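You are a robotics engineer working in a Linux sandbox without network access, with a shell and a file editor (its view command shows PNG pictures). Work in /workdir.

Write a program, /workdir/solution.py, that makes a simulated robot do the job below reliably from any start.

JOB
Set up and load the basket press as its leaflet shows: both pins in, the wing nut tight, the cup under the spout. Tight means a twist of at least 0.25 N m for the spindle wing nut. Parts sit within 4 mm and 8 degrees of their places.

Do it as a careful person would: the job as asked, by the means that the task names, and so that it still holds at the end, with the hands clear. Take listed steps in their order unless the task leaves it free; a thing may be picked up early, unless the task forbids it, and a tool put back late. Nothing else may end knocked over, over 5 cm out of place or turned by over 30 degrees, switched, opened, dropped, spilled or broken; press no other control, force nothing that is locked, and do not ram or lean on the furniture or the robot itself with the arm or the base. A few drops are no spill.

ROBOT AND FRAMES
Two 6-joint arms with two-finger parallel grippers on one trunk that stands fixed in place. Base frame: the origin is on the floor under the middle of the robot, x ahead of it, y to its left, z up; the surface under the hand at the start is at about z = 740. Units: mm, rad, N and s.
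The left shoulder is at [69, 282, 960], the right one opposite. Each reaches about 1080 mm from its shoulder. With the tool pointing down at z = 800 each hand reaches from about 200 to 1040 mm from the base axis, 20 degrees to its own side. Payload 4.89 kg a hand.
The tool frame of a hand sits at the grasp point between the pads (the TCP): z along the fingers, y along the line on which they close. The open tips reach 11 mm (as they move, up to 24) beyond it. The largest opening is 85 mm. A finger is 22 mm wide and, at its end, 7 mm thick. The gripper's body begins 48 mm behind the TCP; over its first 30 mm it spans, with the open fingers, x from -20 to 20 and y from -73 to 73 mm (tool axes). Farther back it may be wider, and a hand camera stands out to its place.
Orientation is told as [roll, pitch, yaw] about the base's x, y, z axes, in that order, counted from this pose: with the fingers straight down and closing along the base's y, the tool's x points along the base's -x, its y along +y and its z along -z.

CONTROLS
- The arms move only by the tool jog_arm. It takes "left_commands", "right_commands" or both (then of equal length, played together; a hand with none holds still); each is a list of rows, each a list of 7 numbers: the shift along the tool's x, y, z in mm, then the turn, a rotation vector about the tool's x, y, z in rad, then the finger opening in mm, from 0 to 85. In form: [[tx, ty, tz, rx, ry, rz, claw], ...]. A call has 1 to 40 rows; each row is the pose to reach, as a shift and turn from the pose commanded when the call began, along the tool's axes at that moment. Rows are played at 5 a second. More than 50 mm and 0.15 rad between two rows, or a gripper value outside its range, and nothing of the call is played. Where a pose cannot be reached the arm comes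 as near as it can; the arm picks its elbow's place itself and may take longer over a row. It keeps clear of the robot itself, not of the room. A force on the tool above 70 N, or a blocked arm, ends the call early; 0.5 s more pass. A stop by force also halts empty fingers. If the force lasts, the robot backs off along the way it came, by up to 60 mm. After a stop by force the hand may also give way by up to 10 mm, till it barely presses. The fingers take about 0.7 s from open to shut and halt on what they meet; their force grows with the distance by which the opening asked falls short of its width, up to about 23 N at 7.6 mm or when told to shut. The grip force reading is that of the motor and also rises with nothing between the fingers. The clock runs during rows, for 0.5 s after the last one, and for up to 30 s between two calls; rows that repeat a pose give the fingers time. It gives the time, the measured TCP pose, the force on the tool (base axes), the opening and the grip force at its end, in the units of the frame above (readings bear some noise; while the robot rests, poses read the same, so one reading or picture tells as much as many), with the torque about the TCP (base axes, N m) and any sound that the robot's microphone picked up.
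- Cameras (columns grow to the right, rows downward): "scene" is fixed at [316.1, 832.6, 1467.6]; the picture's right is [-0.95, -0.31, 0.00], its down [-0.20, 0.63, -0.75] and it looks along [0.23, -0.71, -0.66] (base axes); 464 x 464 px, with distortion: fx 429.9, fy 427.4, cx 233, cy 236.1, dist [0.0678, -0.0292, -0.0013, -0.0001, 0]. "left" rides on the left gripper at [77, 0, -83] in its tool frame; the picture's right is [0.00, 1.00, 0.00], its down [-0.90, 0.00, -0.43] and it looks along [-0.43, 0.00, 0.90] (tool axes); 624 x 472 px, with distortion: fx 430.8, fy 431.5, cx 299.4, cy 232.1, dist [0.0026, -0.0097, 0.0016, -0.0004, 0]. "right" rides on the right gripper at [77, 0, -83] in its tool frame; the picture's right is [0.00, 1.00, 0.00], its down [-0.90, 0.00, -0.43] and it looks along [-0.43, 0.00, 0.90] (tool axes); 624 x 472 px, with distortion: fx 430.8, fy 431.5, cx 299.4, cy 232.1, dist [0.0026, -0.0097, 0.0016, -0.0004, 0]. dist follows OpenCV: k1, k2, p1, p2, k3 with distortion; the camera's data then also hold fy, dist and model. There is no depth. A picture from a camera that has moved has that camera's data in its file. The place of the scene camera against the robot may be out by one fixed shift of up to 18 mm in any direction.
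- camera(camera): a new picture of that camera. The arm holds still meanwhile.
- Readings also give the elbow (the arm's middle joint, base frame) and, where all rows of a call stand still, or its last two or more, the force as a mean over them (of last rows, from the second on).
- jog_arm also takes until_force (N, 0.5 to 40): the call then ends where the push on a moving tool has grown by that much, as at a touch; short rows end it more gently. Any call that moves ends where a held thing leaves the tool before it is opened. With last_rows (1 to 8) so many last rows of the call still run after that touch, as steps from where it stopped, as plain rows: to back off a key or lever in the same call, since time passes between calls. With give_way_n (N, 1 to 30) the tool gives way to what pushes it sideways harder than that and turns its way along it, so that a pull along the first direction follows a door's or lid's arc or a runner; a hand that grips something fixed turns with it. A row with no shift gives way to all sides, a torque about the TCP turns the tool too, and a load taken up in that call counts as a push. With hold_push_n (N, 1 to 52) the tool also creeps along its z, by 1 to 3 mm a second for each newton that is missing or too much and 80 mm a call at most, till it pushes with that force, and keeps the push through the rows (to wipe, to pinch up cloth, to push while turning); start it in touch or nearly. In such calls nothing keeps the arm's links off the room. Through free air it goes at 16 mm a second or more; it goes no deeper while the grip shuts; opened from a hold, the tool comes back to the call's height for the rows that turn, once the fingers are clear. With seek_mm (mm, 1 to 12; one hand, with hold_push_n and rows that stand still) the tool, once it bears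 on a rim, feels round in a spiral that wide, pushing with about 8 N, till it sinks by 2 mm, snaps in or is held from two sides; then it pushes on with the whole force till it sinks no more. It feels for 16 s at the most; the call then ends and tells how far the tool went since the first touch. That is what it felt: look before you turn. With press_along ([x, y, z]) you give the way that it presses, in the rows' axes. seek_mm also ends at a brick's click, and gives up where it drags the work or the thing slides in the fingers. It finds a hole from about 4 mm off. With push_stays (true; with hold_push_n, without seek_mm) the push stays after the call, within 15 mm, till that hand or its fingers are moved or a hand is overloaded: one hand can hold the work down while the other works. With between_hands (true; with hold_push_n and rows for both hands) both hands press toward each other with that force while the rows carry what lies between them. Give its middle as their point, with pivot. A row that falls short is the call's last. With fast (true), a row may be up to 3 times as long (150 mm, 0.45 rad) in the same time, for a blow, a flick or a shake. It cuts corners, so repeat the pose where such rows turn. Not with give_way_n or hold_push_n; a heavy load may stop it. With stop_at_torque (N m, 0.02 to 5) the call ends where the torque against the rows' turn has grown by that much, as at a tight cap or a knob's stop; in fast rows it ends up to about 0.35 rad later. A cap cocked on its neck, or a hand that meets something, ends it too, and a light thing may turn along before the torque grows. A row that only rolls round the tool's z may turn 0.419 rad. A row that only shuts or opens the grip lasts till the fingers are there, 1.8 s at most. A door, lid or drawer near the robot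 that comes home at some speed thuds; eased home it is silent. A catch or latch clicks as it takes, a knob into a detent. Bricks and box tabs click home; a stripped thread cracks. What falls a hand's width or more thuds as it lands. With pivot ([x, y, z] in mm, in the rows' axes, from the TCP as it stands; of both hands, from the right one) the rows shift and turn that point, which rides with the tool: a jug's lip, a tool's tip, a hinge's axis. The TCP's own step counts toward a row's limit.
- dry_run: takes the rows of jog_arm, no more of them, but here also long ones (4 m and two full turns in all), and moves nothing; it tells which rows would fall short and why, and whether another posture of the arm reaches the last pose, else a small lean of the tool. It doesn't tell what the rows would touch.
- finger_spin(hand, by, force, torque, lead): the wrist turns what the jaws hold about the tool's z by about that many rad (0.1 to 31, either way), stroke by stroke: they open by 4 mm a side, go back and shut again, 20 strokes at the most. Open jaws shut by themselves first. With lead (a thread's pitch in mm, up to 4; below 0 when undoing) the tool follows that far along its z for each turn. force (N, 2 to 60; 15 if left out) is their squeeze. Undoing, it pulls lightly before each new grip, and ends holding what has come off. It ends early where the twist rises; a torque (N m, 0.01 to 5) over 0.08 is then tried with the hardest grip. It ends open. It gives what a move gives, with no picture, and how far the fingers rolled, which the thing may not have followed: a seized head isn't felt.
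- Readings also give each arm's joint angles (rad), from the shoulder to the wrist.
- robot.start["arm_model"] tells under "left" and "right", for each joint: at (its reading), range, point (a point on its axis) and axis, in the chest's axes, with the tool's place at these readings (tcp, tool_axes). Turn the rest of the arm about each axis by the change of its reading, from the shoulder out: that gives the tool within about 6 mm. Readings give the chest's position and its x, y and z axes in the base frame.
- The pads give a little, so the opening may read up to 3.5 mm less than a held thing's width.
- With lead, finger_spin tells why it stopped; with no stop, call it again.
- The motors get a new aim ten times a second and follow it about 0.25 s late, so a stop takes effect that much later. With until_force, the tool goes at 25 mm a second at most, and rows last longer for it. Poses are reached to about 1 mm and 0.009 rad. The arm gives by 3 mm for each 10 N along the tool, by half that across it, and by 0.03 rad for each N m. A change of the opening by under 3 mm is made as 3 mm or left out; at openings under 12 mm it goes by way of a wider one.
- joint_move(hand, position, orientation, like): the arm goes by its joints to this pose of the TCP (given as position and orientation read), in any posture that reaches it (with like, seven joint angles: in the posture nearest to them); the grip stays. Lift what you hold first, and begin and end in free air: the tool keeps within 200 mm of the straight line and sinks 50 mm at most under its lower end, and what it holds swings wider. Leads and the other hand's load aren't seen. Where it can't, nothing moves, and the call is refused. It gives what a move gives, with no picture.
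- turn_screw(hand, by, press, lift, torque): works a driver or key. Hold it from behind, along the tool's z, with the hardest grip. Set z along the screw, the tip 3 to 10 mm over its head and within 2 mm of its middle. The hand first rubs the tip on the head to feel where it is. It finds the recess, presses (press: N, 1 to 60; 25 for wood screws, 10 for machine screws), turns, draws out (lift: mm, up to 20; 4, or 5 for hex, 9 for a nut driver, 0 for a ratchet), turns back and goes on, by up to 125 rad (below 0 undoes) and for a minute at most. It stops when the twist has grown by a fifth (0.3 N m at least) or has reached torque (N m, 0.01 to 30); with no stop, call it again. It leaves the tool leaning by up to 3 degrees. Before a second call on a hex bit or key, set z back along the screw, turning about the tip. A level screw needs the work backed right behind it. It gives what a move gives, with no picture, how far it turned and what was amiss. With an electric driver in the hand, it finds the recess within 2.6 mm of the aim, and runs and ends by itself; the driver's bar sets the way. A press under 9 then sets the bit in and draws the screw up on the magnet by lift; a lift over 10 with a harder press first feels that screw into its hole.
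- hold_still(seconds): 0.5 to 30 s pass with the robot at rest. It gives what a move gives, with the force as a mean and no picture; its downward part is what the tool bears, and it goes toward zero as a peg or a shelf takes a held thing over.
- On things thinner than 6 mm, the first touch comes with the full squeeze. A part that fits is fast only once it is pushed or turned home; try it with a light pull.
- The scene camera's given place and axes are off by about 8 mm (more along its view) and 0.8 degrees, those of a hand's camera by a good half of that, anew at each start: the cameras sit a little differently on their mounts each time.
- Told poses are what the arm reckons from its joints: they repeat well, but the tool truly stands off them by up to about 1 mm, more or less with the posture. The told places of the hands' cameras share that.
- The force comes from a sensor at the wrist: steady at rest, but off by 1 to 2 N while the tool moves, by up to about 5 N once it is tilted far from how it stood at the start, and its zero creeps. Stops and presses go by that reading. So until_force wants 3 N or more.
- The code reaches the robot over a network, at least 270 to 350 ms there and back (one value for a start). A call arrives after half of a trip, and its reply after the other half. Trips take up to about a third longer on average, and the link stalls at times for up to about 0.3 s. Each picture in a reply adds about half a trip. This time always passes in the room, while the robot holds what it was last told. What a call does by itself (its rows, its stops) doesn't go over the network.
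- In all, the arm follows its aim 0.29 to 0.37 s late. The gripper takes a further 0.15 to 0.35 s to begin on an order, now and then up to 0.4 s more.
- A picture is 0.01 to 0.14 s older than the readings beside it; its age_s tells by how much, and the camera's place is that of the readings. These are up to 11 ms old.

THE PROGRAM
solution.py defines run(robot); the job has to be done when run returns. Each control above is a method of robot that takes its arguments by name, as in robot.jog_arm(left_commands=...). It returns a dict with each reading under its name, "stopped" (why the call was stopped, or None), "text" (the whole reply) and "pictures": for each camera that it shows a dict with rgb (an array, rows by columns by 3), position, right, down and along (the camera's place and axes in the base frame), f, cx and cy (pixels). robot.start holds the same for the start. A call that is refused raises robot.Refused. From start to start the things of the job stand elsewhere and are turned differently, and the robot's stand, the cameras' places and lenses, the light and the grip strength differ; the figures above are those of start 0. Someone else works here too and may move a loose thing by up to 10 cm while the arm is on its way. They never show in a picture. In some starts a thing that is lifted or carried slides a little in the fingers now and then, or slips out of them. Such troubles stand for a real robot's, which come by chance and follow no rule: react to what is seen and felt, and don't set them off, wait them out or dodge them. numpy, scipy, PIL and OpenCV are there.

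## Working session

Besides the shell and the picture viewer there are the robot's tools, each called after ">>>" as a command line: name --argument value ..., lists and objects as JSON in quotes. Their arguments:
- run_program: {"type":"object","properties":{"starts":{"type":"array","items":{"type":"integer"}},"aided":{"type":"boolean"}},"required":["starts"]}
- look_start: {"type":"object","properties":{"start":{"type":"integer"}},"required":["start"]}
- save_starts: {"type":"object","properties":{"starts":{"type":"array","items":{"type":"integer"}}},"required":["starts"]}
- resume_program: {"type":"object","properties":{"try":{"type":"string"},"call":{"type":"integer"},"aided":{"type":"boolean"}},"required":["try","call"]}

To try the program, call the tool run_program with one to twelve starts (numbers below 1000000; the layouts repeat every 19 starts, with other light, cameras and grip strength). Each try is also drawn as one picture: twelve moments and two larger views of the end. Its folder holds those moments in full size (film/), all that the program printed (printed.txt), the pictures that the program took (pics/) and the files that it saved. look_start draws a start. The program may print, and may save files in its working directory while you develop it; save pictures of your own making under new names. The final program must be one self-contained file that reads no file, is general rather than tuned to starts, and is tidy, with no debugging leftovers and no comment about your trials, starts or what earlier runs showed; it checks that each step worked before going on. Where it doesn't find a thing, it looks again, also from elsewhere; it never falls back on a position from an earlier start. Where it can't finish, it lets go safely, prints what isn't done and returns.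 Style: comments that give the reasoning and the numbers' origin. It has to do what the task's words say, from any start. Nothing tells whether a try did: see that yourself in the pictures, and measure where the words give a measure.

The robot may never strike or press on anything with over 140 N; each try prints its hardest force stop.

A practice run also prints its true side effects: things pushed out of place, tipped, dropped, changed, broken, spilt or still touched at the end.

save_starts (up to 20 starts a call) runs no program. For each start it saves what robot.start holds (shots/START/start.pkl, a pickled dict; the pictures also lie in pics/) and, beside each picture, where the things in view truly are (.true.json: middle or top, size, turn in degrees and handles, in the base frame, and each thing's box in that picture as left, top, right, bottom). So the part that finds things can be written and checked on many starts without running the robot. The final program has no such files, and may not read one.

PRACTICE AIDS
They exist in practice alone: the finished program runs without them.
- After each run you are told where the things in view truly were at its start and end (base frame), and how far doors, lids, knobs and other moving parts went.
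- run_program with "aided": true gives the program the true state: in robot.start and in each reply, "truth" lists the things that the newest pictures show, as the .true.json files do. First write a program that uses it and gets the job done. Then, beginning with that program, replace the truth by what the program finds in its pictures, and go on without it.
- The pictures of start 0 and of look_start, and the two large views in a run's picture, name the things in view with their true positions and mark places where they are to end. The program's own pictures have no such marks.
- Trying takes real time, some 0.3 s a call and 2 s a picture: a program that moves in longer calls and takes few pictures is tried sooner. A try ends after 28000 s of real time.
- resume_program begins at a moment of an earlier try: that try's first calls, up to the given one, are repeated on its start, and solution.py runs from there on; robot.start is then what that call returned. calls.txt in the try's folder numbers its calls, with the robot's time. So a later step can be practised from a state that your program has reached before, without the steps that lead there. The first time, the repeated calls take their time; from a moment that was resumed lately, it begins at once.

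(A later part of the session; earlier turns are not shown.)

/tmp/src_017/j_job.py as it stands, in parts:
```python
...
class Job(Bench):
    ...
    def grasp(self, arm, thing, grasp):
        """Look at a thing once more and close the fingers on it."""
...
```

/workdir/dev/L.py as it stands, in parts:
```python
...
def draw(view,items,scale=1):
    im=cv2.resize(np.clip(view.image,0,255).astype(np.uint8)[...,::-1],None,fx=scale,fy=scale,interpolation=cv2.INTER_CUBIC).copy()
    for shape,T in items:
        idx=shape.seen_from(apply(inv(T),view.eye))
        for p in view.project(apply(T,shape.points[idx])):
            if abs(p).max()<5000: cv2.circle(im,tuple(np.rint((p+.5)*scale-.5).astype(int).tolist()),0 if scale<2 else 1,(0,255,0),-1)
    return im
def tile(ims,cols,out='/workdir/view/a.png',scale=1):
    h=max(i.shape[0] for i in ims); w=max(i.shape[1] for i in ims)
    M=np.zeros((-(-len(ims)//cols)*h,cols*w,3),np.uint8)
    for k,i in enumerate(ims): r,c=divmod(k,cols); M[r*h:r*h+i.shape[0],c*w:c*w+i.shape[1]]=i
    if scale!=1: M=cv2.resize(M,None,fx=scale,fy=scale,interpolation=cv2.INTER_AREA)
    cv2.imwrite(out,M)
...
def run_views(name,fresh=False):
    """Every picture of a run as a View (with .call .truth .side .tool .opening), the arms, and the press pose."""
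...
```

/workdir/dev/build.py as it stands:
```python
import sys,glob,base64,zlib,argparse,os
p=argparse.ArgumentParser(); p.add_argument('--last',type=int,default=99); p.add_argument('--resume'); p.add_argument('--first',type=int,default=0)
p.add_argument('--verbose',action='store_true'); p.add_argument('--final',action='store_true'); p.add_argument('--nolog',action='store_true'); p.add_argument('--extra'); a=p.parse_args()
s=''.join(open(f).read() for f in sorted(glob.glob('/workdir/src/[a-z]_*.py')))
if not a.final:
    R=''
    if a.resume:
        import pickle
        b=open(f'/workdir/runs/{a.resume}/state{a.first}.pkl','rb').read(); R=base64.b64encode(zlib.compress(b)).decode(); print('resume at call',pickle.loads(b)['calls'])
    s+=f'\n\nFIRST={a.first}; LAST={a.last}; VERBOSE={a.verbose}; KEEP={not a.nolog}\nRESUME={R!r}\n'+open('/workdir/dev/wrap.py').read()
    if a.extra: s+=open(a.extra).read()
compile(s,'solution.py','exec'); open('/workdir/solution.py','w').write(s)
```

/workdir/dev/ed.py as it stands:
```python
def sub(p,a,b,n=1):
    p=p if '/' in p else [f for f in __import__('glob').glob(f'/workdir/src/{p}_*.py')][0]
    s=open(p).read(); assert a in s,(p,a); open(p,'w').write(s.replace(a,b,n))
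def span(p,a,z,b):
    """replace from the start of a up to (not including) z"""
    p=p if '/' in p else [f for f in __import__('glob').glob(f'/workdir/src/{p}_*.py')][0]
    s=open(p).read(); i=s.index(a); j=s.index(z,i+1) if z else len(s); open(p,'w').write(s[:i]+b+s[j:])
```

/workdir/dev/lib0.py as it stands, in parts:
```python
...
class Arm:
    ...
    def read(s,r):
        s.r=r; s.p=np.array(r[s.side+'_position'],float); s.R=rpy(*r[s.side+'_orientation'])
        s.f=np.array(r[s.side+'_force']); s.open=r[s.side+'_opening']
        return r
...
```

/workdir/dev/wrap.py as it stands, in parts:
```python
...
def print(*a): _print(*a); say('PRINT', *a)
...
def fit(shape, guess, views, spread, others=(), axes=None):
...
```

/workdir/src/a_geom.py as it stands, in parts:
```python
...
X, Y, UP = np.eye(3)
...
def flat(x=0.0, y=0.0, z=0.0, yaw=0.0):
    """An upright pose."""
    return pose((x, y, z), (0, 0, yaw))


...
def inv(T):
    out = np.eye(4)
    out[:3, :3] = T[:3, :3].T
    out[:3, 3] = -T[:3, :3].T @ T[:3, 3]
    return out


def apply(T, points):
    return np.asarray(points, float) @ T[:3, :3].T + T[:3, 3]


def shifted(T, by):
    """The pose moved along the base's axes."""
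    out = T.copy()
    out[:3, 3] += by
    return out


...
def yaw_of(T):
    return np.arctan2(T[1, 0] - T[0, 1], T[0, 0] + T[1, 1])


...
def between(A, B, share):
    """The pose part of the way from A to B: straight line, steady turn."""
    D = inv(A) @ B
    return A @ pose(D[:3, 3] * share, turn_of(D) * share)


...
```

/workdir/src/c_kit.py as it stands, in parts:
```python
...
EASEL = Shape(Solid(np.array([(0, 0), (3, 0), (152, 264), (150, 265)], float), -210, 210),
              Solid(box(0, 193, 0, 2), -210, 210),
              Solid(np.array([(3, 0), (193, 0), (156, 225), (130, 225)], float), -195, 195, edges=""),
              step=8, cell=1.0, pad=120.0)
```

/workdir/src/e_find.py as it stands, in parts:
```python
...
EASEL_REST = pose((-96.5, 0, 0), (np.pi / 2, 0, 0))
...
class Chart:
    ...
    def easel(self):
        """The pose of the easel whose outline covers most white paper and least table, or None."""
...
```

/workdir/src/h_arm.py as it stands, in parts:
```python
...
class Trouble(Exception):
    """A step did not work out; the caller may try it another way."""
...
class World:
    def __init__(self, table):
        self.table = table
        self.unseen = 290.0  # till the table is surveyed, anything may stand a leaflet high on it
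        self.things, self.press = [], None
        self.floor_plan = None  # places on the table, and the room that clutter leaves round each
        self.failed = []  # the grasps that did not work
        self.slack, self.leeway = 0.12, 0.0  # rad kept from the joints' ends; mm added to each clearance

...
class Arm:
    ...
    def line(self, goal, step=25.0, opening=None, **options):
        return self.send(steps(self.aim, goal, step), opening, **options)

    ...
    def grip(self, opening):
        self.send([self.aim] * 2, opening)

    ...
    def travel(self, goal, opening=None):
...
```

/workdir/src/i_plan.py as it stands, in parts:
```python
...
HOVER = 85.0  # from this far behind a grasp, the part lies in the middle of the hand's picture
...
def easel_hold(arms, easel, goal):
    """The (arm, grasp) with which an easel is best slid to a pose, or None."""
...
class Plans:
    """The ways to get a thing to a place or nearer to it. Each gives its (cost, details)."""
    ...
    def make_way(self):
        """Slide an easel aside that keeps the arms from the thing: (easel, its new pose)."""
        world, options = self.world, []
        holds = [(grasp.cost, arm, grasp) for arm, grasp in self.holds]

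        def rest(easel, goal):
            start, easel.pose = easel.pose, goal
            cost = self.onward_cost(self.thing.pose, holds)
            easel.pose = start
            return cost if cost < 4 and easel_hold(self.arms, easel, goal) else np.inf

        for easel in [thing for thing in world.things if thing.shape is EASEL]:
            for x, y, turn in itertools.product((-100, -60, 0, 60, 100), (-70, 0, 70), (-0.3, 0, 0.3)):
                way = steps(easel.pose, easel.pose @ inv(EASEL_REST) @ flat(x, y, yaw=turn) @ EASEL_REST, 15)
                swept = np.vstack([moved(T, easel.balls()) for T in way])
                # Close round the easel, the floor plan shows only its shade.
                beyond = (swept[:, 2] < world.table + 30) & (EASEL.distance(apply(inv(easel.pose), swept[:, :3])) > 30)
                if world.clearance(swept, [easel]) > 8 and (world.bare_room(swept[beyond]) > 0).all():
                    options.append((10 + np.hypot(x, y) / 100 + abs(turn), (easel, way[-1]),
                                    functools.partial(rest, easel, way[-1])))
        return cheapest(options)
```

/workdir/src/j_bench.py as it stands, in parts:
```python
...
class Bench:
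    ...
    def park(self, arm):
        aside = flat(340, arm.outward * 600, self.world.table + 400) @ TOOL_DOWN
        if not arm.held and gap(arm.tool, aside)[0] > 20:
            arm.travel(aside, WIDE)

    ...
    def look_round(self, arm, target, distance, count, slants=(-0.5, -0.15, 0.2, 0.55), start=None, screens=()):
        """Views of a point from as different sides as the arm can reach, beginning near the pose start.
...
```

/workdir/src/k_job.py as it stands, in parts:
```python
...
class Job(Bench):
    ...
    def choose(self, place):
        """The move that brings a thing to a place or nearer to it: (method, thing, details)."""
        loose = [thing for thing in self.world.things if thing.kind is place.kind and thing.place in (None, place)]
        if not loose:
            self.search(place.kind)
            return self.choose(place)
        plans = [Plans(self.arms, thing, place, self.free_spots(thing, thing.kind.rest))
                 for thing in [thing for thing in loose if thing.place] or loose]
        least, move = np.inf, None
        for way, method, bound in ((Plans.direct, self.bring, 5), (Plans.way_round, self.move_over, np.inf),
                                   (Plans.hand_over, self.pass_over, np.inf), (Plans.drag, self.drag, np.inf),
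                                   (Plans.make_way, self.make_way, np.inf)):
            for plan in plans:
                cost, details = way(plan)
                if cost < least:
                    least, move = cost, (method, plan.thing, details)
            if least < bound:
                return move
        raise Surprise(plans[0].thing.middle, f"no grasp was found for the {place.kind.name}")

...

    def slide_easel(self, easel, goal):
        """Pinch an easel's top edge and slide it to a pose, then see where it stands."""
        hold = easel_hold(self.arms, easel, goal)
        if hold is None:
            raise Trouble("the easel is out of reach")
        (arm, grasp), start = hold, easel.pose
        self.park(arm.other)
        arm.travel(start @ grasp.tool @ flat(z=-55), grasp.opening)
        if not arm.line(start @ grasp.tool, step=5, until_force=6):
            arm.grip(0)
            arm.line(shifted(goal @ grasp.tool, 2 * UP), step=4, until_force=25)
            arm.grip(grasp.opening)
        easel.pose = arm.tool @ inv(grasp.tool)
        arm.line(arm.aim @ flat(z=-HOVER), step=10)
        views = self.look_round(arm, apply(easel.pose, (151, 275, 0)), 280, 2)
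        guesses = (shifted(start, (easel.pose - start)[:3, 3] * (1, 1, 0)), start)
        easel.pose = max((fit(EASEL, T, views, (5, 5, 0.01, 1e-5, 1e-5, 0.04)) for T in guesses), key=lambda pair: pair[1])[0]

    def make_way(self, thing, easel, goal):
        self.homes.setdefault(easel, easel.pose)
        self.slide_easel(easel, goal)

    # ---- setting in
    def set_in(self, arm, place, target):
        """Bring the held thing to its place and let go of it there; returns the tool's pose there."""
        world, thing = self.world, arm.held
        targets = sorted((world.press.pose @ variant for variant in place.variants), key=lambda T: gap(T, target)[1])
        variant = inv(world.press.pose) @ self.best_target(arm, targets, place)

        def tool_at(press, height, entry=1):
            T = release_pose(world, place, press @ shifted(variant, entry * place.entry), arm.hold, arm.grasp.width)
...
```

```bash
cd /workdir; grep -v "\] find" runs/030_start81/trace.txt | sed -n '/===== 3/,$p' | cut -c1-220; python - <<'EOF'
import pickle,numpy as np
s,L=pickle.load(open('/workdir/runs/030_start81/log.pkl','rb'))
for i,(n,k,r) in enumerate(L):
    if 135<i<160:
        if n=='camera': print(i+1,n,[(t['name'],t['centre'],t['yaw'],t['tilt']) for t in r['truth'] if 'leaflet' in t['name']])
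        else: print(i+1,n,len(k.get('right_commands',[])),r['right_position'],r['right_force'],r['right_wrist_torque'],r['right_opening'])
EOF
```

```text
[112 315s] ===== 3 second pin real 277s
[112 315s] choose second pin: make_way at [ 924. -479. 747.] [[ -0.96 -0. -0.29 802.68] [ -0.29 -0. 0.96 -632.83] [ -0. 1. 0. 740. ] [ 0. 0. 0. 1. ]] (1.5s)
[122 345s] fit easel 2v sup 0.16 moved [ 8.36 -0.64 0. ] [-0. -0. 1.57]
[122 345s] fit easel 2v sup 0.12 moved [ 3.62 -0.84 -0. ] [-0. -0. 1.37]
[122 345s] slide_easel now [ 811.38 -630.9 740. ] goal [ 802.68 -632.83 740. ] ((8.908886999268685), (0.27252563781226413)) (0.9s)
[122 345s] choose second pin: make_way at [ 924. -479. 747.] [[ -0.95 -0. -0.32 746.33] [ -0.32 -0. 0.95 -604.11] [ -0. 1. 0. 740. ] [ 0. 0. 0. 1. ]] (2.3s)
[124 358s] jog_arm right 12 {'until_force': 6} [ 644.3 -635.2 1033.6] F [0.2 0.4 0.6] T [-0.01 0.05 -0.04] op 30.7 0.1 stopped in row 6 (right hand): the force on the tool changed by as muc
[129 371s] fit easel 2v sup 0.16 moved [-2.58 1.87 0. ] [ 0. -0. 1.93]
[129 371s] fit easel 2v sup 0.18 moved [-2.3 5.29 -0. ] [ 0. -0. -2.38]
[129 371s] slide_easel now [ 809.1 -629.63 740. ] goal [ 746.33 -604.11 740. ] ((67.7559194353232), (0.34161343817040224)) (0.5s)
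[129 371s] choose second pin: make_way at [ 924. -479. 747.] [[ -0.96 -0. -0.28 745.22] [ -0.28 -0. 0.96 -600.15] [ -0. 1. 0. 740. ] [ 0. 0. 0. 1. ]] (2.4s)
[131 383s] jog_arm right 11 {'until_force': 6} [ 642.5 -626.1 1033.7] F [0.3 1. 0.9] T [-0.09 0.1 -0.09] op 31.3 0.1 stopped in row 6 (right hand): the force on the tool changed by as muc
[136 396s] fit easel 2v sup 0.18 moved [-5.5 -0.24 -0. ] [ 0. 0. -0.65]
[136 396s] fit easel 2v sup 0.18 moved [ 1.25 1.91 -0. ] [-0. -0. 0.6]
[136 396s] slide_easel now [ 785.66 -628.29 740. ] goal [ 745.22 -600.15 740. ] ((49.272191148172126), (0.3113591968532018)) (0.6s)
[136 396s] choose second pin: move_over at [ 924. -479. 747.] right w14 cost 0.62 lean 12 G [-22.47 0. 19.26] [ 0. 78. -0.] (1.6s)
[140 405s] fit pin 2v sup 0.53 moved [ 1.2 0.52 -0.33] [-1.32 -0.85 0.79]
[140 405s] see_again [ 925.19 -478.2 747.92] ERR [ 0.2 -0.2 0.9] TRUE [925.0, -478.0, 747.0] yaw -149.0 tilt 90 (0.1s)
[145 416s] fit pin 1v sup 0.61 moved [-0.57 -0.5 -0.05] [-0.36 0.28 -2.04]
[145 416s] fit pin 1v sup 0.54 moved [-0.46 -0.6 1.44] [-3.05 -2.3 -2.25]
[145 416s] see_hold [ 924.13 -478.12 837.37] slide [-0.7 0.09 0.04] [-0.15 0.34 2.1 ] ERR [ 0.1 -1.1 0.4] TRUE [924.0, -477.0, 837.0] yaw -149.0 tilt 90 (0.1s)
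[145 416s] take opening 13.9 squeeze 23.2 force [ 0.4 0.2 -0.7] (0.3s)
[147 422s] fit pin 1v sup 0.67 moved [-0.31 -0.14 -1.29] [ 0.09 -1.45 -0.29]
[147 422s] fit pin 1v sup 0.70 moved [-0.23 -0.12 -1.29] [-0.02 -2.31 -0.54]
[147 422s] see_hold [529.64 -0.51 822.66] slide [ 0.31 -0.18 0.46] [-0.15 -1.11 2.41] ERR [-0.4 -0.5 -0.3] TRUE [530.0, 0.0, 823.0] yaw 89.0 tilt 89 (0.1s)
[149 429s] jog_arm right 9 {'until_force': 4} [557.2 0.6 770.1] F [0.8 0.5 1.2] T [-0.03 0.12 -0.01] op 13.9 22.5 stopped in row 9 (right hand): the force on the tool changed by as muc
[149 429s] touch_down -1.05 force [0.8 0.5 1.2] (0.0s)
[151 433s] choose second pin: bring at [530. 0. 747.] left w14 cost 0.33 lean 27 G [-21.52 0. 16.07] [153.48 0. 94.05] (0.7s)
[156 450s] fit pin 2v sup 0.53 moved [ 0.35 3.15 -0.42] [-0. -2.3 -0.9]
[156 450s] see_again [530.35 3.15 746.94] ERR [-0.6 0.2 -0.1] TRUE [531.0, 3.0, 747.0] yaw 90.0 tilt 90 (0.1s)
[161 460s] fit pin 1v sup 0.69 moved [ 0.13 0.29 -0.1 ] [0.32 2.51 0.68]
[161 460s] fit pin 1v sup 0.69 moved [-0.3 0.34 -0.28] [0.45 3.76 1.05]
[161 460s] see_hold [530.25 3.38 836.63] slide [ 1.55 -0.48 0.36] [-0.09 -2.26 -0.97] ERR [0.3 0.4 0.6] TRUE [530.0, 3.0, 836.0] yaw 90.0 tilt 90 (0.1s)
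[161 460s] take opening 13.9 squeeze 22.6 force [ 0.6 0.4 -0.6] (0.5s)
[164 472s] fit pin 1v sup 0.74 moved [-0.52 1.25 -0.74] [0.42 0.38 0.08]
[164 472s] fit pin 1v sup 0.75 moved [-0.19 0.28 -3.19] [ 0.91 0.54 -0.17]
[164 472s] see_hold [834.63 37. 975.54] slide [-0.96 -0.49 1.63] [-0.38 -3.27 -1.15] ERR [-0.4 -1. -2.5] TRUE [835.0, 38.0, 978.0] yaw -11.0 tilt 0 (0.1s)
[164 472s] fit press 1v sup 0.79 moved [ 0.14 0.06 -0. ] [-0. 0. -0.]
[164 472s] fit press 1v sup 0.79 moved [ 0.14 0.06 -0. ] [-0. 0. -0.]
[164 472s] fit black-hooped half 1v sup 0.71 moved [0.83 0.06 0.02] [-0. 0. 0.59]
[164 472s] fit black-hooped half 1v sup 0.72 moved [0.83 0.08 0.11] [0.24 0.05 0.61]
[164 472s] measure black-hooped half [ 0.29 -0.89 -0.24] [-0.17 -0.08 0.75] err 0.5mm 0.8deg (0.3s)
[164 472s] fit press 1v sup 0.79 moved [ 0.14 0.06 -0. ] [-0. 0. -0.]
[164 472s] fit silver-hooped half 1v sup 0.78 moved [ 0.54 -0.21 0.04] [-0.04 0. 0.41]
[164 472s] fit silver-hooped half 1v sup 0.79 moved [ 0.54 -0.53 -0.33] [-0.39 0.06 0.37]
[164 472s] measure silver-hooped half [-0.28 0.45 -0.23] [0.13 0.01 0.59] err 0.7mm 0.6deg (0.3s)
[167 479s] fit pin 1v sup 0.72 moved [ 0.41 0.23 -0.06] [ 0.05 -0.16 0.05]
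[167 479s] fit pin 1v sup 0.71 moved [ 0.43 0.12 -0.3 ] [ 0.1 -0.24 0.55]
[167 479s] see_hold [835.03 36.64 898.12] slide [-1.07 -0.86 1.54] [-0.26 -3.28 -1.02] ERR [ 1. -0.4 -2.9] TRUE [834.0, 37.0, 901.0] yaw -11.0 tilt 1 (0.1s)
[167 479s] fit press 1v sup 0.74 moved [0.53 0.38 0.06] [-0. 0. -0.01]
[167 479s] fit press 1v sup 0.74 moved [0.53 0.38 0.06] [-0. 0. -0.01]
[167 479s] fit black-hooped half 1v sup 0.73 moved [0.64 0.38 0.02] [-0.02 -0.02 -0.13]
[167 479s] fit black-hooped half 1v sup 0.74 moved [0.67 0.37 0.04] [-0.08 -0.07 -0.14]
[167 479s] measure black-hooped half [ 0.42 -0.83 -0.28] [-0.19 -0.09 0.64] err 0.6mm 0.7deg (0.3s)
[167 479s] fit press 1v sup 0.74 moved [0.53 0.38 0.06] [-0. 0. -0.01]
[167 479s] fit silver-hooped half 1v sup 0.79 moved [0.54 0.45 0.12] [-0.05 0.06 -0.02]
[167 479s] fit silver-hooped half 1v sup 0.79 moved [0.55 0.52 0.21] [-0.06 0.09 -0.02]
[167 479s] measure silver-hooped half [-0.26 0.42 -0.2 ] [ 0.18 -0.05 0.58] err 0.7mm 0.6deg (0.3s)
[169 489s] jog_arm left 36 {'until_force': 7} [828.7 58.4 883. ] F [ 5.7 -1.2 8.1] T [ 0.85 0.57 -0.69] op 13.6 22.1 stopped in row 36 (left hand): the force on the tool changed by as muc
[169 489s] thread_pin True left -2.2 force [ 5.7 -1.2 8.1] (0.0s)
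[169 489s] seat second pin True (0.0s)
[173 496s] fit press 1v sup 0.82 moved [0.19 0.06 0.03] [-0. 0. 0.]
[173 496s] fit pin 1v sup 0.84 moved [-0.18 0.87 -0.12] [-0.02 0. 0.01]
[173 496s] fit pin 1v sup 0.85 moved [-0.14 0.2 -0.59] [-0.71 0.32 0.24]
[173 496s] measure second pin [-0.36 0.81 -0.15] [ -0.02 -0.01 -74.99] err 0.9mm 0.0deg ERR [ 0.2 0.1 -0.6] TRUE [834.0, 37.0, 860.0] yaw -11.0 tilt 0 (0.2s)
[173 496s] sits second pin True (0.2s)
[173 496s] end, real 429s cpu 78s
137 jog_arm 15 [912.9, -463.3, 829.4] [0.6, 0.2, -0.1] [-0.01, 0.12, -0.01] 85.2
138 camera [('siphon leaflet', [713.0, -661.0, 873.0], 106.0, 0)]
139 jog_arm 7 [919.8, -470.9, 854.6] [0.7, 0.9, -0.2] [-0.1, 0.1, 0.05] 85.2
140 camera [('siphon leaflet', [713.0, -661.0, 873.0], 106.0, 0)]
141 jog_arm 4 [915.7, -462.8, 819.4] [0.6, 0.7, 0.4] [-0.1, 0.09, 0.06] 24.8
142 jog_arm 10 [911.5, -455.0, 770.6] [0.6, 1.1, 0.2] [-0.14, 0.09, 0.06] 24.8
143 jog_arm 2 [911.4, -455.1, 770.4] [0.8, 1.1, 0.0] [-0.13, 0.13, 0.07] 13.9
144 jog_arm 8 [910.8, -454.5, 859.9] [0.4, 0.2, -0.7] [-0.01, 0.08, 0.03] 13.9
145 camera [('siphon leaflet', [713.0, -661.0, 873.0], 106.0, 0)]
146 jog_arm 24 [555.9, 0.3, 847.1] [1.1, 0.4, -0.7] [-0.03, 0.14, -0.01] 13.9
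147 camera []
148 jog_arm 13 [556.8, 0.0, 783.6] [0.8, 0.0, 0.2] [0.0, 0.14, 0.0] 13.9
149 jog_arm 9 [557.2, 0.6, 770.1] [0.8, 0.5, 1.2] [-0.03, 0.12, -0.01] 13.9
150 jog_arm 2 [557.2, 0.6, 770.1] [1.0, 0.3, 0.1] [-0.01, 0.15, 0.0] 20.8
151 jog_arm 5 [557.1, 0.5, 829.8] [1.0, 0.4, -0.9] [-0.04, 0.13, -0.01] 20.8
152 jog_arm 26 [340.6, -598.7, 1143.0] [0.9, 0.3, -0.5] [-0.02, 0.15, 0.02] 85.2
153 jog_arm 0 [340.5, -598.6, 1143.1] [0.3, 0.2, -0.4] [-0.01, 0.05, 0.01] 85.2
154 camera []
155 jog_arm 0 [340.6, -598.6, 1143.1] [0.5, 0.6, -0.4] [-0.07, 0.09, 0.02] 85.2
156 camera []
157 jog_arm 0 [340.6, -598.5, 1143.1] [0.2, 0.5, -0.4] [-0.05, 0.04, 0.01] 85.2
158 jog_arm 0 [340.6, -598.6, 1143.1] [0.2, 0.5, -0.3] [-0.05, 0.04, 0.01] 85.2
159 jog_arm 0 [340.6, -598.6, 1143.1] [0.4, 0.4, -0.3] [-0.03, 0.07, 0.01] 85.2
160 jog_arm 0 [340.7, -598.6, 1143.1] [0.2, 0.5, -0.5] [-0.05, 0.06, 0.01] 85.2
```

View /workdir/runs/030_start81/film.png

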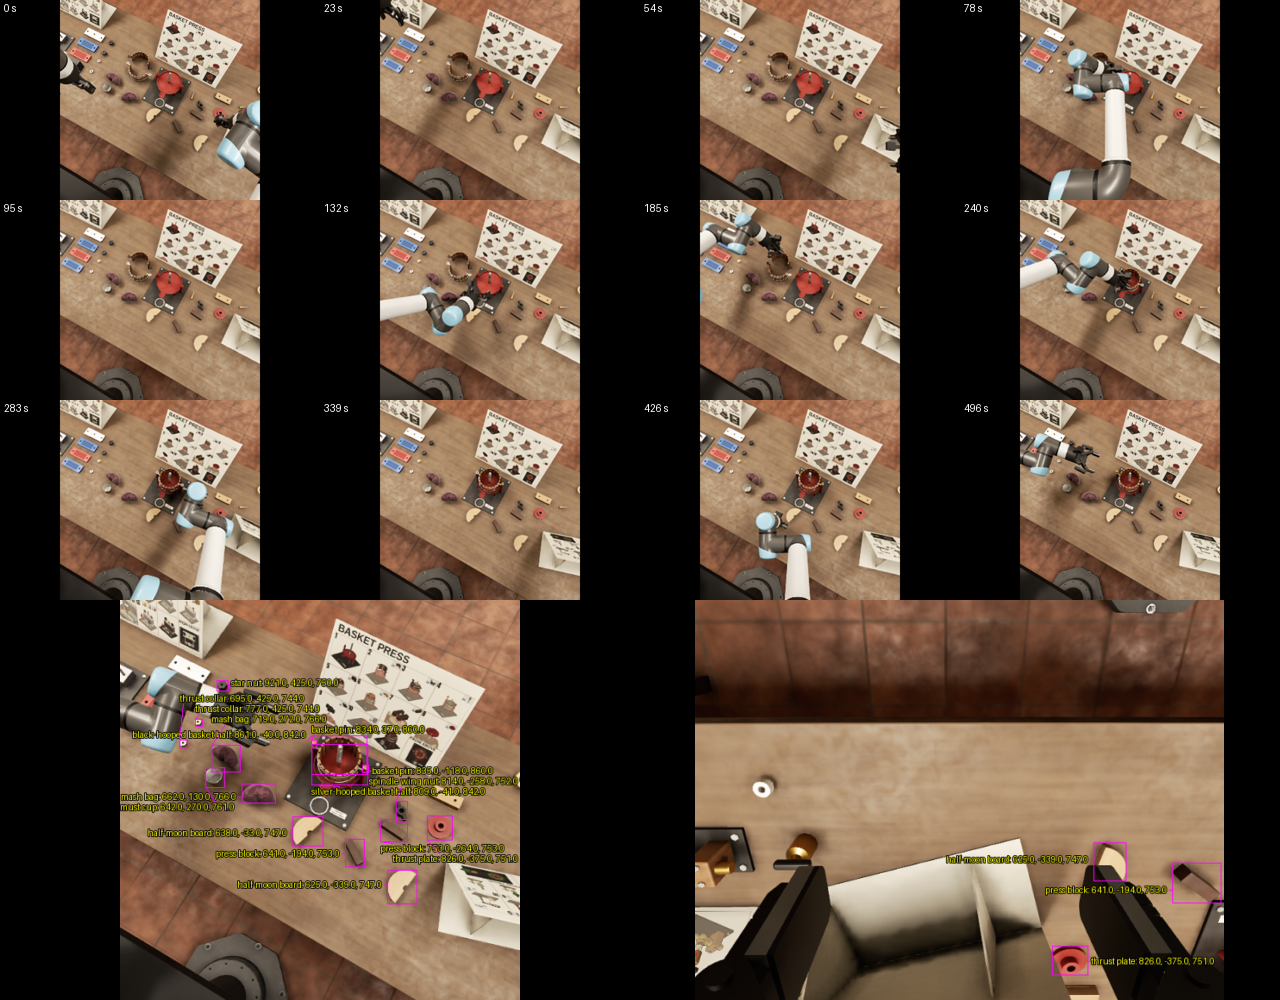

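```bash
cd /workdir; python - <<'EOF'
import pickle,numpy as np
s,L=pickle.load(open('/workdir/runs/030_start81/log.pkl','rb'))
for i,(n,k,r) in enumerate(L):
    if 111<i<123:
        if n=='camera': print(i+1,n,[(t['name'],t['centre'],t['yaw'],t['tilt']) for t in r['truth'] if 'leaflet' in t['name']])
        else: print(i+1,n,len(k.get('right_commands',[])),r['right_position'],r['right_force'],r['right_wrist_torque'],r['right_opening'],r['right_grasp_force'])
EOF
cat > /tmp/b1.py <<'EOF'
exec(open('/workdir/dev/L.py').read())
out=run_views('030_start81'); V=[v for v in out[0] if 119<v.call<123]
S=pickle.load(open('/workdir/runs/030_start81/state3.pkl','rb')); E=[T for k,T,m,p in S['things'] if k=='E' and T[1,3]<-500][0]
goal=E@inv(EASEL_REST)@flat(60,0,yaw=.3)@EASEL_REST; ims=[]
for sh in (0,.5,1):
    T,s=fit(EASEL,between(E,goal,sh),V,(5,5,0.01,1e-5,1e-5,0.04)); U=T@inv(EASEL_REST); print(sh,s,U[:3,3],np.degrees(yaw_of(U)))
tile([draw(v,[(EASEL,T)]) for v in V],2)
EOF
python /tmp/b1.py
```

```text
113 jog_arm 18 [689.8, -659.9, 1051.2] [0.6, 1.4, 0.5] [-0.13, 0.11, -0.1] 30.7 0.0
114 jog_arm 12 [718.3, -660.9, 1002.9] [0.5, 0.0, 0.9] [0.03, 0.11, -0.01] 30.7 0.1
115 jog_arm 2 [718.1, -661.0, 1002.7] [-0.1, 0.0, 0.7] [0.06, 0.14, 0.01] 2.8 18.8
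116 jog_arm 15 [660.5, -676.6, 1004.0] [0.2, 1.3, 0.4] [0.0, 0.18, -0.07] 2.8 18.3
117 jog_arm 2 [660.6, -676.6, 1004.0] [0.2, 1.2, 0.2] [-0.1, 0.03, -0.09] 30.7 0.1
118 jog_arm 9 [619.9, -688.6, 1077.6] [1.0, 0.7, 0.9] [-0.06, 0.18, -0.05] 30.7 0.0
119 jog_arm 11 [610.2, -646.7, 1178.3] [0.5, -0.2, -0.9] [0.02, 0.06, 0.0] 85.2 0.2
120 camera [('siphon leaflet', [709.0, -661.0, 873.0], 107.0, 0)]
121 jog_arm 24 [684.9, -727.3, 1177.5] [0.2, 1.0, 0.0] [-0.13, 0.05, 0.03] 85.2 0.0
122 camera [('siphon leaflet', [709.0, -661.0, 873.0], 107.0, 0)]
123 jog_arm 32 [635.3, -635.1, 1050.6] [0.5, 0.6, 0.8] [-0.03, 0.11, -0.05] 30.7 0.0
0 0.1353258382584416 [ 773.89 -660.16  740.  ] -178.68889508313154
0.5 0.16984629253661074 [ 730.37 -662.65  740.  ] -170.14720770855615
1 0.5823710334789705 [ 708.48 -659.41  740.  ] -163.14966312236209
```

View /workdir/view/a.png

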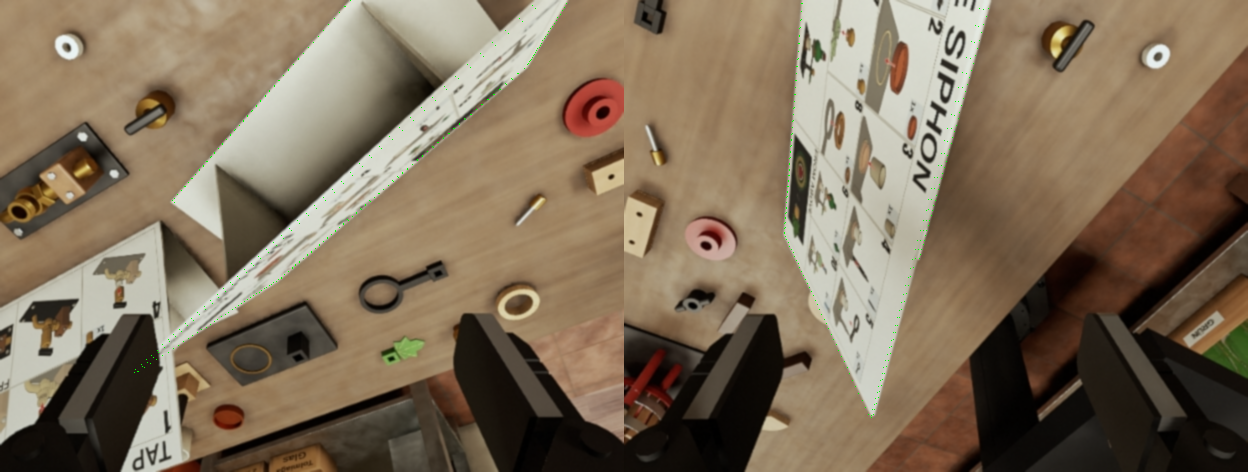

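```bash
cd /workdir; cat > /tmp/e1.py <<'EOF'
exec(open('/workdir/dev/ed.py').read())
span('k','    def slide_easel(','    # ---- setting in','''    def slide_easel(self, easel, goal):
        """Pinch an easel's top edge and slide it to a pose, then see where it stands."""
        hold = easel_hold(self.arms, easel, goal)
        if hold is None:
            raise Trouble("the easel is out of reach")
        (arm, grasp), start = hold, easel.pose
        self.homes.setdefault(easel, start)
        self.park(arm.other)
        arm.travel(start @ grasp.tool @ flat(z=-55), grasp.opening)
        if not arm.line(start @ grasp.tool, step=5, until_force=6):
            arm.grip(0)
            if arm.line(shifted(goal @ grasp.tool, 2 * UP), step=4, until_force=6):  # a loose one needs 1 N
                self.world.failed.append(easel)
            arm.grip(grasp.opening)
            foot = arm.tool @ inv(EASEL_REST @ grasp.tool)
            easel.pose = flat(*foot[:2, 3], self.world.table, yaw_of(foot)) @ EASEL_REST
        arm.line(arm.aim @ flat(z=-HOVER), step=10)
        views = self.look_round(arm, apply(easel.pose, (151, 275, 0)), 280, 2)
        easel.pose = max((fit(EASEL, T, views, (5, 5, 0.01, 1e-5, 1e-5, 0.04)) for T in (easel.pose, start)),
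                         key=lambda pair: pair[1])[0]

''')
sub('k','(Plans.make_way, self.make_way, np.inf)','(Plans.make_way, self.slide_easel, np.inf)')
sub('k','''        """The move that brings a thing to a place or nearer to it: (method, thing, details)."""''','''        """The move that brings a thing to a place or nearer to it: (method, its arguments)."""''')
EOF
python /tmp/e1.py; grep -n "choose\|method" src/k_job.py dev/*.py | grep -v "^dev/wrap" | cut -c1-170
```

```text
src/k_job.py:86:    def choose(self, place):
src/k_job.py:87:        """The move that brings a thing to a place or nearer to it: (method, its arguments)."""
src/k_job.py:91:            return self.choose(place)
src/k_job.py:95:        for way, method, bound in ((Plans.direct, self.bring, 5), (Plans.way_round, self.move_over, np.inf),
src/k_job.py:101:                    least, move = cost, (method, plan.thing, details)
src/k_job.py:466:            method, thing, details = self.choose(place)
src/k_job.py:467:            method(thing, *details)
dev/drops.py:14:        if ' choose ' in l and ' G ' in l:
dev/pins.py:12:        if ' choose ' in l and 'bring' in l: line+=' | L'+re.search(r'lean (\d+)',l)[1]
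dev/t10.py:17:            try: m,t,d=j.choose(pl)
dev/t14.py:32:        try: m,t,d=job.choose(pl)
dev/x_bag.py:5:    method, thing, (arm, g, T, _) = job.choose(place)
```

```bash
cd /workdir; cat > /tmp/e1.py <<'EOF'
exec(open('/workdir/dev/ed.py').read())
sub('k','(Plans.make_way, self.slide_easel, np.inf)','(Plans.make_way, self.make_way, np.inf)')
sub('k','(method, its arguments)."""','(method, thing, details)."""')
sub('k','''        self.homes.setdefault(easel, start)
''','')
sub('k','''    # ---- setting in''','''    def make_way(self, thing, easel, goal):
        print(f"An easel keeps the arms from the {thing.kind.name}; it is slid aside till the job is over.")
        self.homes.setdefault(easel, easel.pose)
        self.slide_easel(easel, goal)

    # ---- setting in''')
sub('i','for easel in [thing for thing in world.things if thing.shape is EASEL]:','for easel in [thing for thing in world.things if thing.shape is EASEL and thing not in world.failed]:')
sub('h','self.failed = []  # the grasps that did not work','self.failed = []  # the grasps that did not work, and the easels that did not slide')
EOF
python /tmp/e1.py; python dev/build.py; cat dev/x_drop.py dev/x_drops.py dev/x_nudge.py
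```

```text
_real_fill = Job.fill
RNG = []
def x_fill(job, place):
    k = job.places.index(place); w = job.world; L, R = job.arms
    if not RNG: RNG.append(np.random.default_rng(int(abs(L.lens.offset[0, 3]) * 1e5)))
    rng = RNG[0]; loaded = w.press.pose[1, 3] > 80
    if k == 0:
        try:
            job.park(L); R.travel(flat(760, -150, 1050) @ TOOL_DOWN, WIDE)
            e, f = R.kinematics.chain(R.joints)[:2]
            for T in (L.aimed((e + 3 * f) / 4, 480, -1.3, 1.0), L.aimed((e + 3 * f) / 4, 520, -1.0, 0.7)):
                try: L.travel(T, WIDE); L.look(); say('ARMPIC')
                except Trouble as t: say('no armpic', t)
            job.park(L)
            for rows in ([[0, 0, 10, 0, 0, 0, 85]], [[-200, 0, 0, 0, 0, 0, 85], [-600, 0, 0, 0, 0, 0, 85]], [[0, 0, 0, 1.3, 0, 0, 85]], [[0, 0, 0, -1.3, 0, 0, 85]]):
                r = R.robot.r.dry_run(right_commands=rows); STATE['calls'] += 1; LOG.append(('camera0', {}, {})); say('DRY', r)
        except Trouble as t: say('x', t)
        # drag test
        try:
            b = min((t for t in w.things if t.kind is HALF_MOON), key=lambda t: -t.middle[0])
            top = apply(b.pose, (24, 0, 14))
            opts = [(a.room(shifted(T, 3 * UP), 0) + a.room(shifted(T, (-30, 0, 3)), 0), a, T) for a in job.arms for h in (-0.6, -0.3, 0, 0.3, 0.6) for f in (0, np.pi)
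                    for T in [flat(*top, h) @ TOOL_DOWN @ pose(turn=(0, -0.85, 0)) @ pose((-11, 0, -24.7)) @ flat(yaw=f)] if (T[0, 2] > 0)] or \
                   [(a.room(shifted(T, 3 * UP), 0) + a.room(shifted(T, (-30, 0, 3)), 0), a, T) for a in job.arms for h in (-0.6, -0.3, 0, 0.3, 0.6) for f in (0, np.pi)
                    for T in [flat(*top, h) @ TOOL_DOWN @ pose(turn=(0, 0.85, 0)) @ pose((11, 0, -24.7)) @ flat(yaw=f)]]
            c, a, T = max(opts, key=lambda o: o[0]); say('DRAG', c, a.side, b.middle, brief(T), T[:3, 2])
            job.park(a.other); a.travel(shifted(T, 50 * UP), 0); a.look(); say(truth_of(b))
            say(a.line(shifted(T, -5 * UP), step=4, until_force=4), a.tool[:3, 3] - T[:3, 3], a.force)
            a.send(steps(a.aim, shifted(a.aim, (-30, 0, 0)), 5), hold_push_n=6, press_along=a.downward()); say(a.tool[:3, 3] - T[:3, 3], a.force)
            a.rise(5, 15, 30, 50); a.look(); say('DRAGGED', truth_of(b)); job.review(b.middle)
        except Trouble as t: say('x', t)
    if loaded and k < 2: return _real_fill(job, place)
    if k in (3, 7): return
    try:
        loose = [t for t in w.things if t.kind is place.kind and not t.place and not hasattr(t, 'dropped')]
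        c, arm, g, thing = min(((g.cost + taking_cost(a, t, g), a, g, t) for t in loose for a in job.arms for g in GRASPS[place.kind][:36]), key=lambda o: o[0])
        job.take(arm, thing, g)
        spots = job.free_spots(thing)
        for _ in range(60):
            p = w.press.pose[:3, 3] + np.r_[rng.uniform(-150, 60), rng.uniform(-130, 130), 0] if rng.random() < 0.3 else spots[rng.integers(len(spots))][:3, 3]
            P = pose(p + rng.uniform(130, 260) * UP, level(rng.uniform(0, 7)) * rng.uniform(0.5, 2.2)) @ flat(yaw=rng.uniform(0, 7)) @ pose(-thing.shape.middle)
            T = P @ inv(arm.hold)
            if arm.room(T, WIDE, [thing]) > 20 and slant_of(T) < 1.5 and abs(T[2, 1]) < 0.6 and w.clearance(moved(P, thing.balls()), [thing]) > 20: break
        arm.travel(T); arm.held = None; arm.grip(WIDE); arm.send([arm.aim] * 5)
        w.things.remove(thing); w.unseen = 82
        pickle.dump(dump_state(job), open(f'drop{k}.pkl', 'wb'))
        views = job.look_at(np.array([*p[:2], w.table]), 400, 3); w.unseen = 0
        thing.pose = pose(p); key = thing.kind.name.split()[-1] if 'hooped' not in thing.kind.name else thing.kind.name.split()[0]
        c = [t for l in LOG[-8:] for t in l[2].get('truth') or [] if key in t['name'] and 'pin block' not in t['name']]
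        t = min(c, key=lambda t: np.linalg.norm(p - t['centre'])) if c else None
        say('DROP', k, thing.kind.name, p, t and (t['centre'], t['yaw'], t['tilt']))
        if t: thing.pose = pose(np.array(t['centre']) - thing.shape.middle); thing.dropped = True; thing.margin = 15; w.things.append(thing)
    except (Trouble, ValueError) as t:
        say('x', t)
        for a in job.arms:
            if a.held: a.held = None; a.grip(WIDE)
Job.fill = x_fill

# dev only: drop parts in awkward places and record views of the result
def _run(robot):
    job = Job(robot); w = job.world; rng = np.random.default_rng(int(abs(robot.start['left_position'][0]) * 10))
    _sweep, _round, refs = job.sweep_table, job.look_round, []
    job.sweep_table = lambda *a: (lambda v: (refs.extend(v), v)[1])(_sweep(*a))
    job.look_round = lambda *a: (lambda v: (refs.extend(v), v)[1])(_round(*a))
    _look = Arm.look
    def look(arm):
        v = _look(arm); v.call = STATE['calls']; return v
    Arm.look = look
    job.survey(); job.sweep_table, job.look_round = _sweep, _round
    kinds = list(STOCK); CASES = []
    for k, t in enumerate(w.things): t.first, t.id = t.pose.copy(), k
    first = [(kinds.index(t.kind), t.pose, t.id) for t in w.things if t.kind]
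    halves = rng.random() < 0.6
    if halves:
        for pl in job.places[:2]: job.fill(pl)
    order = [BASKET_PIN, PRESS_BLOCK, WING_NUT, BASKET_PIN, HALF_MOON, THRUST_PLATE, PRESS_BLOCK, MUST_CUP, HALF_MOON, MASH_BAG] + ([] if halves else [BLACK_HALF])
    used = []
    for kind in order:
        try:
            thing = next(t for t in w.things if t.kind is kind and t not in used and not t.place); used.append(thing)
            place = next(p for p in job.places if p.kind is kind)
            holds = usable(itertools.product(job.arms, GRASPS[kind]), lambda arm, g: taking_cost(arm, thing, g))
            if not holds: continue
            _, arm, g = holds[0]
            job.take(arm, thing, g)
            for _ in range(300):
                if rng.random() < 0.4:
                    p = apply(w.press.pose, (rng.uniform(-160, 100), rng.uniform(-120, 120), 0))
                else:
                    o = rng.choice([t for t in w.things if t.kind and t is not thing and not t.place]); p = o.middle + rng.normal(size=3) * 18
                p[2] = w.table + rng.uniform(70, 120)
                T = pose(p, rng.normal(size=3) * (0.3, 0.3, 0)) @ flat(yaw=rng.uniform(0, 6.28)) @ pose(turn=turn_of(kind.rest)) @ pose(-kind.shape.middle)
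                tool = T @ inv(arm.hold)
                if arm.room(tool, WIDE, [thing]) > 16 and strain(arm, tool) < 0.3 and w.clearance(moved(T, thing.balls()), [thing]) > 16: break
            arm.travel(tool); arm.held = None; arm.grip(WIDE); w.things.remove(thing)
            spot = np.array([*p[:2], w.table]); pairs = []
            with job.wary():
                near = sorted((v for v in refs if v.shows(spot[None], w.bulk())[0]), key=lambda v: np.linalg.norm(v.project(spot[None])[0] - v.centre) + 150 * (refs.index(v) > 11))[:4]
                seen = []
                for v in sorted(near, key=refs.index):
                    a = next(a for a in job.arms if a.lens is v.lens)
                    for u in job.visit(a, v.pose @ inv(a.mount @ a.lens.offset)): pairs.append((v.call, u.call)); seen += TRUTH.get('now', [])
                key = kind.name.split()[-1] if 'hooped' not in kind.name else kind.name.split()[0]
                c = [t for t in seen if key in t['name'] and 'pin block' not in t['name'] and 'leaflet' not in t['name'] and t['name'] not in ('star nut', 'finial nut', 'filter plate')
                     and not any(o.kind is kind and np.linalg.norm(o.middle - t['centre']) < 12 for o in w.things)]
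                if not c: say('NOT SEEN', kind.name); continue
                t = min(c, key=lambda t: np.linalg.norm(t['centre'] - spot)); mid = np.array(t['centre'], float)
                close = job.look_at(mid + rng.normal(size=3) * 4, 230, 3)
            CASES.append(dict(kind=kinds.index(kind), spot=spot, truth=t, pairs=pairs, close=[v.call for v in close], state=dump_state(job), ids=[o.id for o in w.things], first=first, all=seen))
            CASES[-1]['state'].pop('plan')
            say('CASE', kind.name, t['centre'], t['yaw'], t['tilt'], len(pairs), len(close))
            thing.pose = shifted(kind.rest, mid - apply(kind.rest, kind.shape.middle)); thing.margin = 15; w.things.append(thing)
            pickle.dump(CASES, open('cases.pkl', 'wb'))
        except (Trouble, StopIteration) as e:
            say('trouble', kind.name, e)
            for a in job.arms:
                if a.held: a.held = None; a.grip(WIDE)
            if isinstance(e, Surprise) and thing in w.things: thing.margin = 15
    _print(len(CASES), 'cases')

_real_fill = Job.fill
def x_fill(job, place):
    w = job.world; QUIET[0] = True
    _real_fill(job, place); thing = place.thing
    arm = min(job.arms, key=lambda a: gap(a.tool, thing.pose)[0])
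    top = BAG_HEIGHT if place.kind is MASH_BAG else BOARD_HEIGHT
    tests = [(0, 6, (0, 4, 0)), (0, 6, (0, -4, 0)), (0, 12, (0, 4, 0)), (0, 12, (0, -4, 0)), (0, 8, (3, 0, 0)), (0, 8, (-3, 0, 0)), (30, 8, (0, 2, 0.08)), (30, 8, (0, -2, -0.08))]
    for op, push, (dx, dy, da) in tests[::1 if job.places.index(place) == 4 else 2]:
        opts = [thing.pose @ flat(x, 0, top, h) @ TOOL_DOWN @ pose(turn=(0, lean, 0)) @ pose((11 * np.sign(lean), 0, -tip_reach(op))) for x in (26, 30) for h in (0, np.pi) for lean in (0, 0.15, -0.15, 0.3, -0.3)]
        T = max(opts, key=lambda T: min(arm.room(T, op, [thing]), 6) - slant_of(T) - strain(arm, T)); say('room', arm.room(T, op, [thing]), slant_of(T))
        arm.travel(T @ flat(z=-HOVER - 20), WIDE); a = job.measure(place, [arm.look()]); t0 = truth_of(thing)[-48:]
        arm.grip(op); arm.line(shifted(T, 80 * UP), step=12); arm.line(shifted(T, 12 * UP), step=12); arm.line(shifted(T, -5 * UP), step=3, until_force=4)
        F = thing.pose @ flat(x=25.35); S = arm.aim; E = F @ flat(dx, dy, 0, da) @ inv(F) @ S
        arm.send([S] * 3 + steps(S, E, 0.7) + [E] * 4, hold_push_n=push, press_along=arm.downward()); f = arm.force; got = (inv(F) @ arm.tool @ inv(S) @ F)
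        arm.rise(3, 8, 20, 40, 60, 80); arm.travel(T @ flat(z=-HOVER - 20), WIDE); b = job.measure(place, [arm.look()])
        D = inv(a @ flat(x=25.35)) @ b @ flat(x=25.35)
        print(place.name, op, push, (dx, dy, da), 'tool', got[:3, 3], 'moved', D[:2, 3], round(yaw_of(D), 3), 'F', f, t0[-40:], truth_of(thing)[-48:-7])
Job.fill = x_fill
```

>>> run_program --starts '[100]'

```text
start 100: the program ran to its end; ended at 888 s after 341 calls; force stops 0; side effects: none; picture: runs/031_start100/film.png
truly, at the start (base frame, mm): black-hooped basket half middle [901.0, 182.0, 776.0], turned -91.0 degrees; silver-hooped basket half middle [804.0, 161.0, 776.0], turned 89.0 degrees; basket pin middle [925.0, -477.0, 747.0], turned -149.0 degrees; mash bag middle [662.0, 130.0, 766.0], turned -62.0 degrees; half-moon board middle [638.0, -33.0, 747.0], turned -17.0 degrees; press block middle [753.0, -263.0, 753.0], turned 173.0 degrees; basket pin middle [851.0, -191.0, 747.0], turned -82.0 degrees; mash bag middle [719.0, 272.0, 766.0], turned -99.0 degrees; half-moon board middle [625.0, -339.0, 747.0], turned -10.0 degrees; press block middle [641.0, -194.0, 753.0], turned 144.0 degrees; thrust plate middle [826.0, -375.0, 751.0], turned -63.0 degrees; must cup middle [642.0, 270.0, 761.0], turned 78.0 degrees; spindle wing nut middle [814.0, -258.0, 752.0], turned -132.0 degrees
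truly, at the end (base frame, mm): black-hooped basket half middle [862.0, -40.0, 842.0], turned -90.0 degrees; silver-hooped basket half middle [809.0, -40.0, 842.0], turned 90.0 degrees; basket pin middle [836.0, 37.0, 860.0], turned 26.0 degrees; half-moon board middle [860.0, -41.0, 865.0], turned -91.0 degrees; press block middle [835.0, -59.0, 885.0], turned -90.0 degrees; basket pin middle [836.0, -117.0, 860.0], turned 135.0 degrees; mash bag middle [859.0, -40.0, 832.0], turned -90.0 degrees; half-moon board middle [808.0, -41.0, 865.0], turned 91.0 degrees; press block middle [835.0, -21.0, 885.0], turned 90.0 degrees; thrust plate middle [834.0, -40.0, 909.0], turned -23.0 degrees; must cup middle [642.0, 270.0, 761.0], turned 78.0 degrees; spindle wing nut middle [835.0, -40.0, 943.0], turned 21.0 degrees
An easel keeps the arms from the pin; it is slid aside till the job is over.
Stopped: there is no room to turn the wing nut
Not done: wing nut, cup
```

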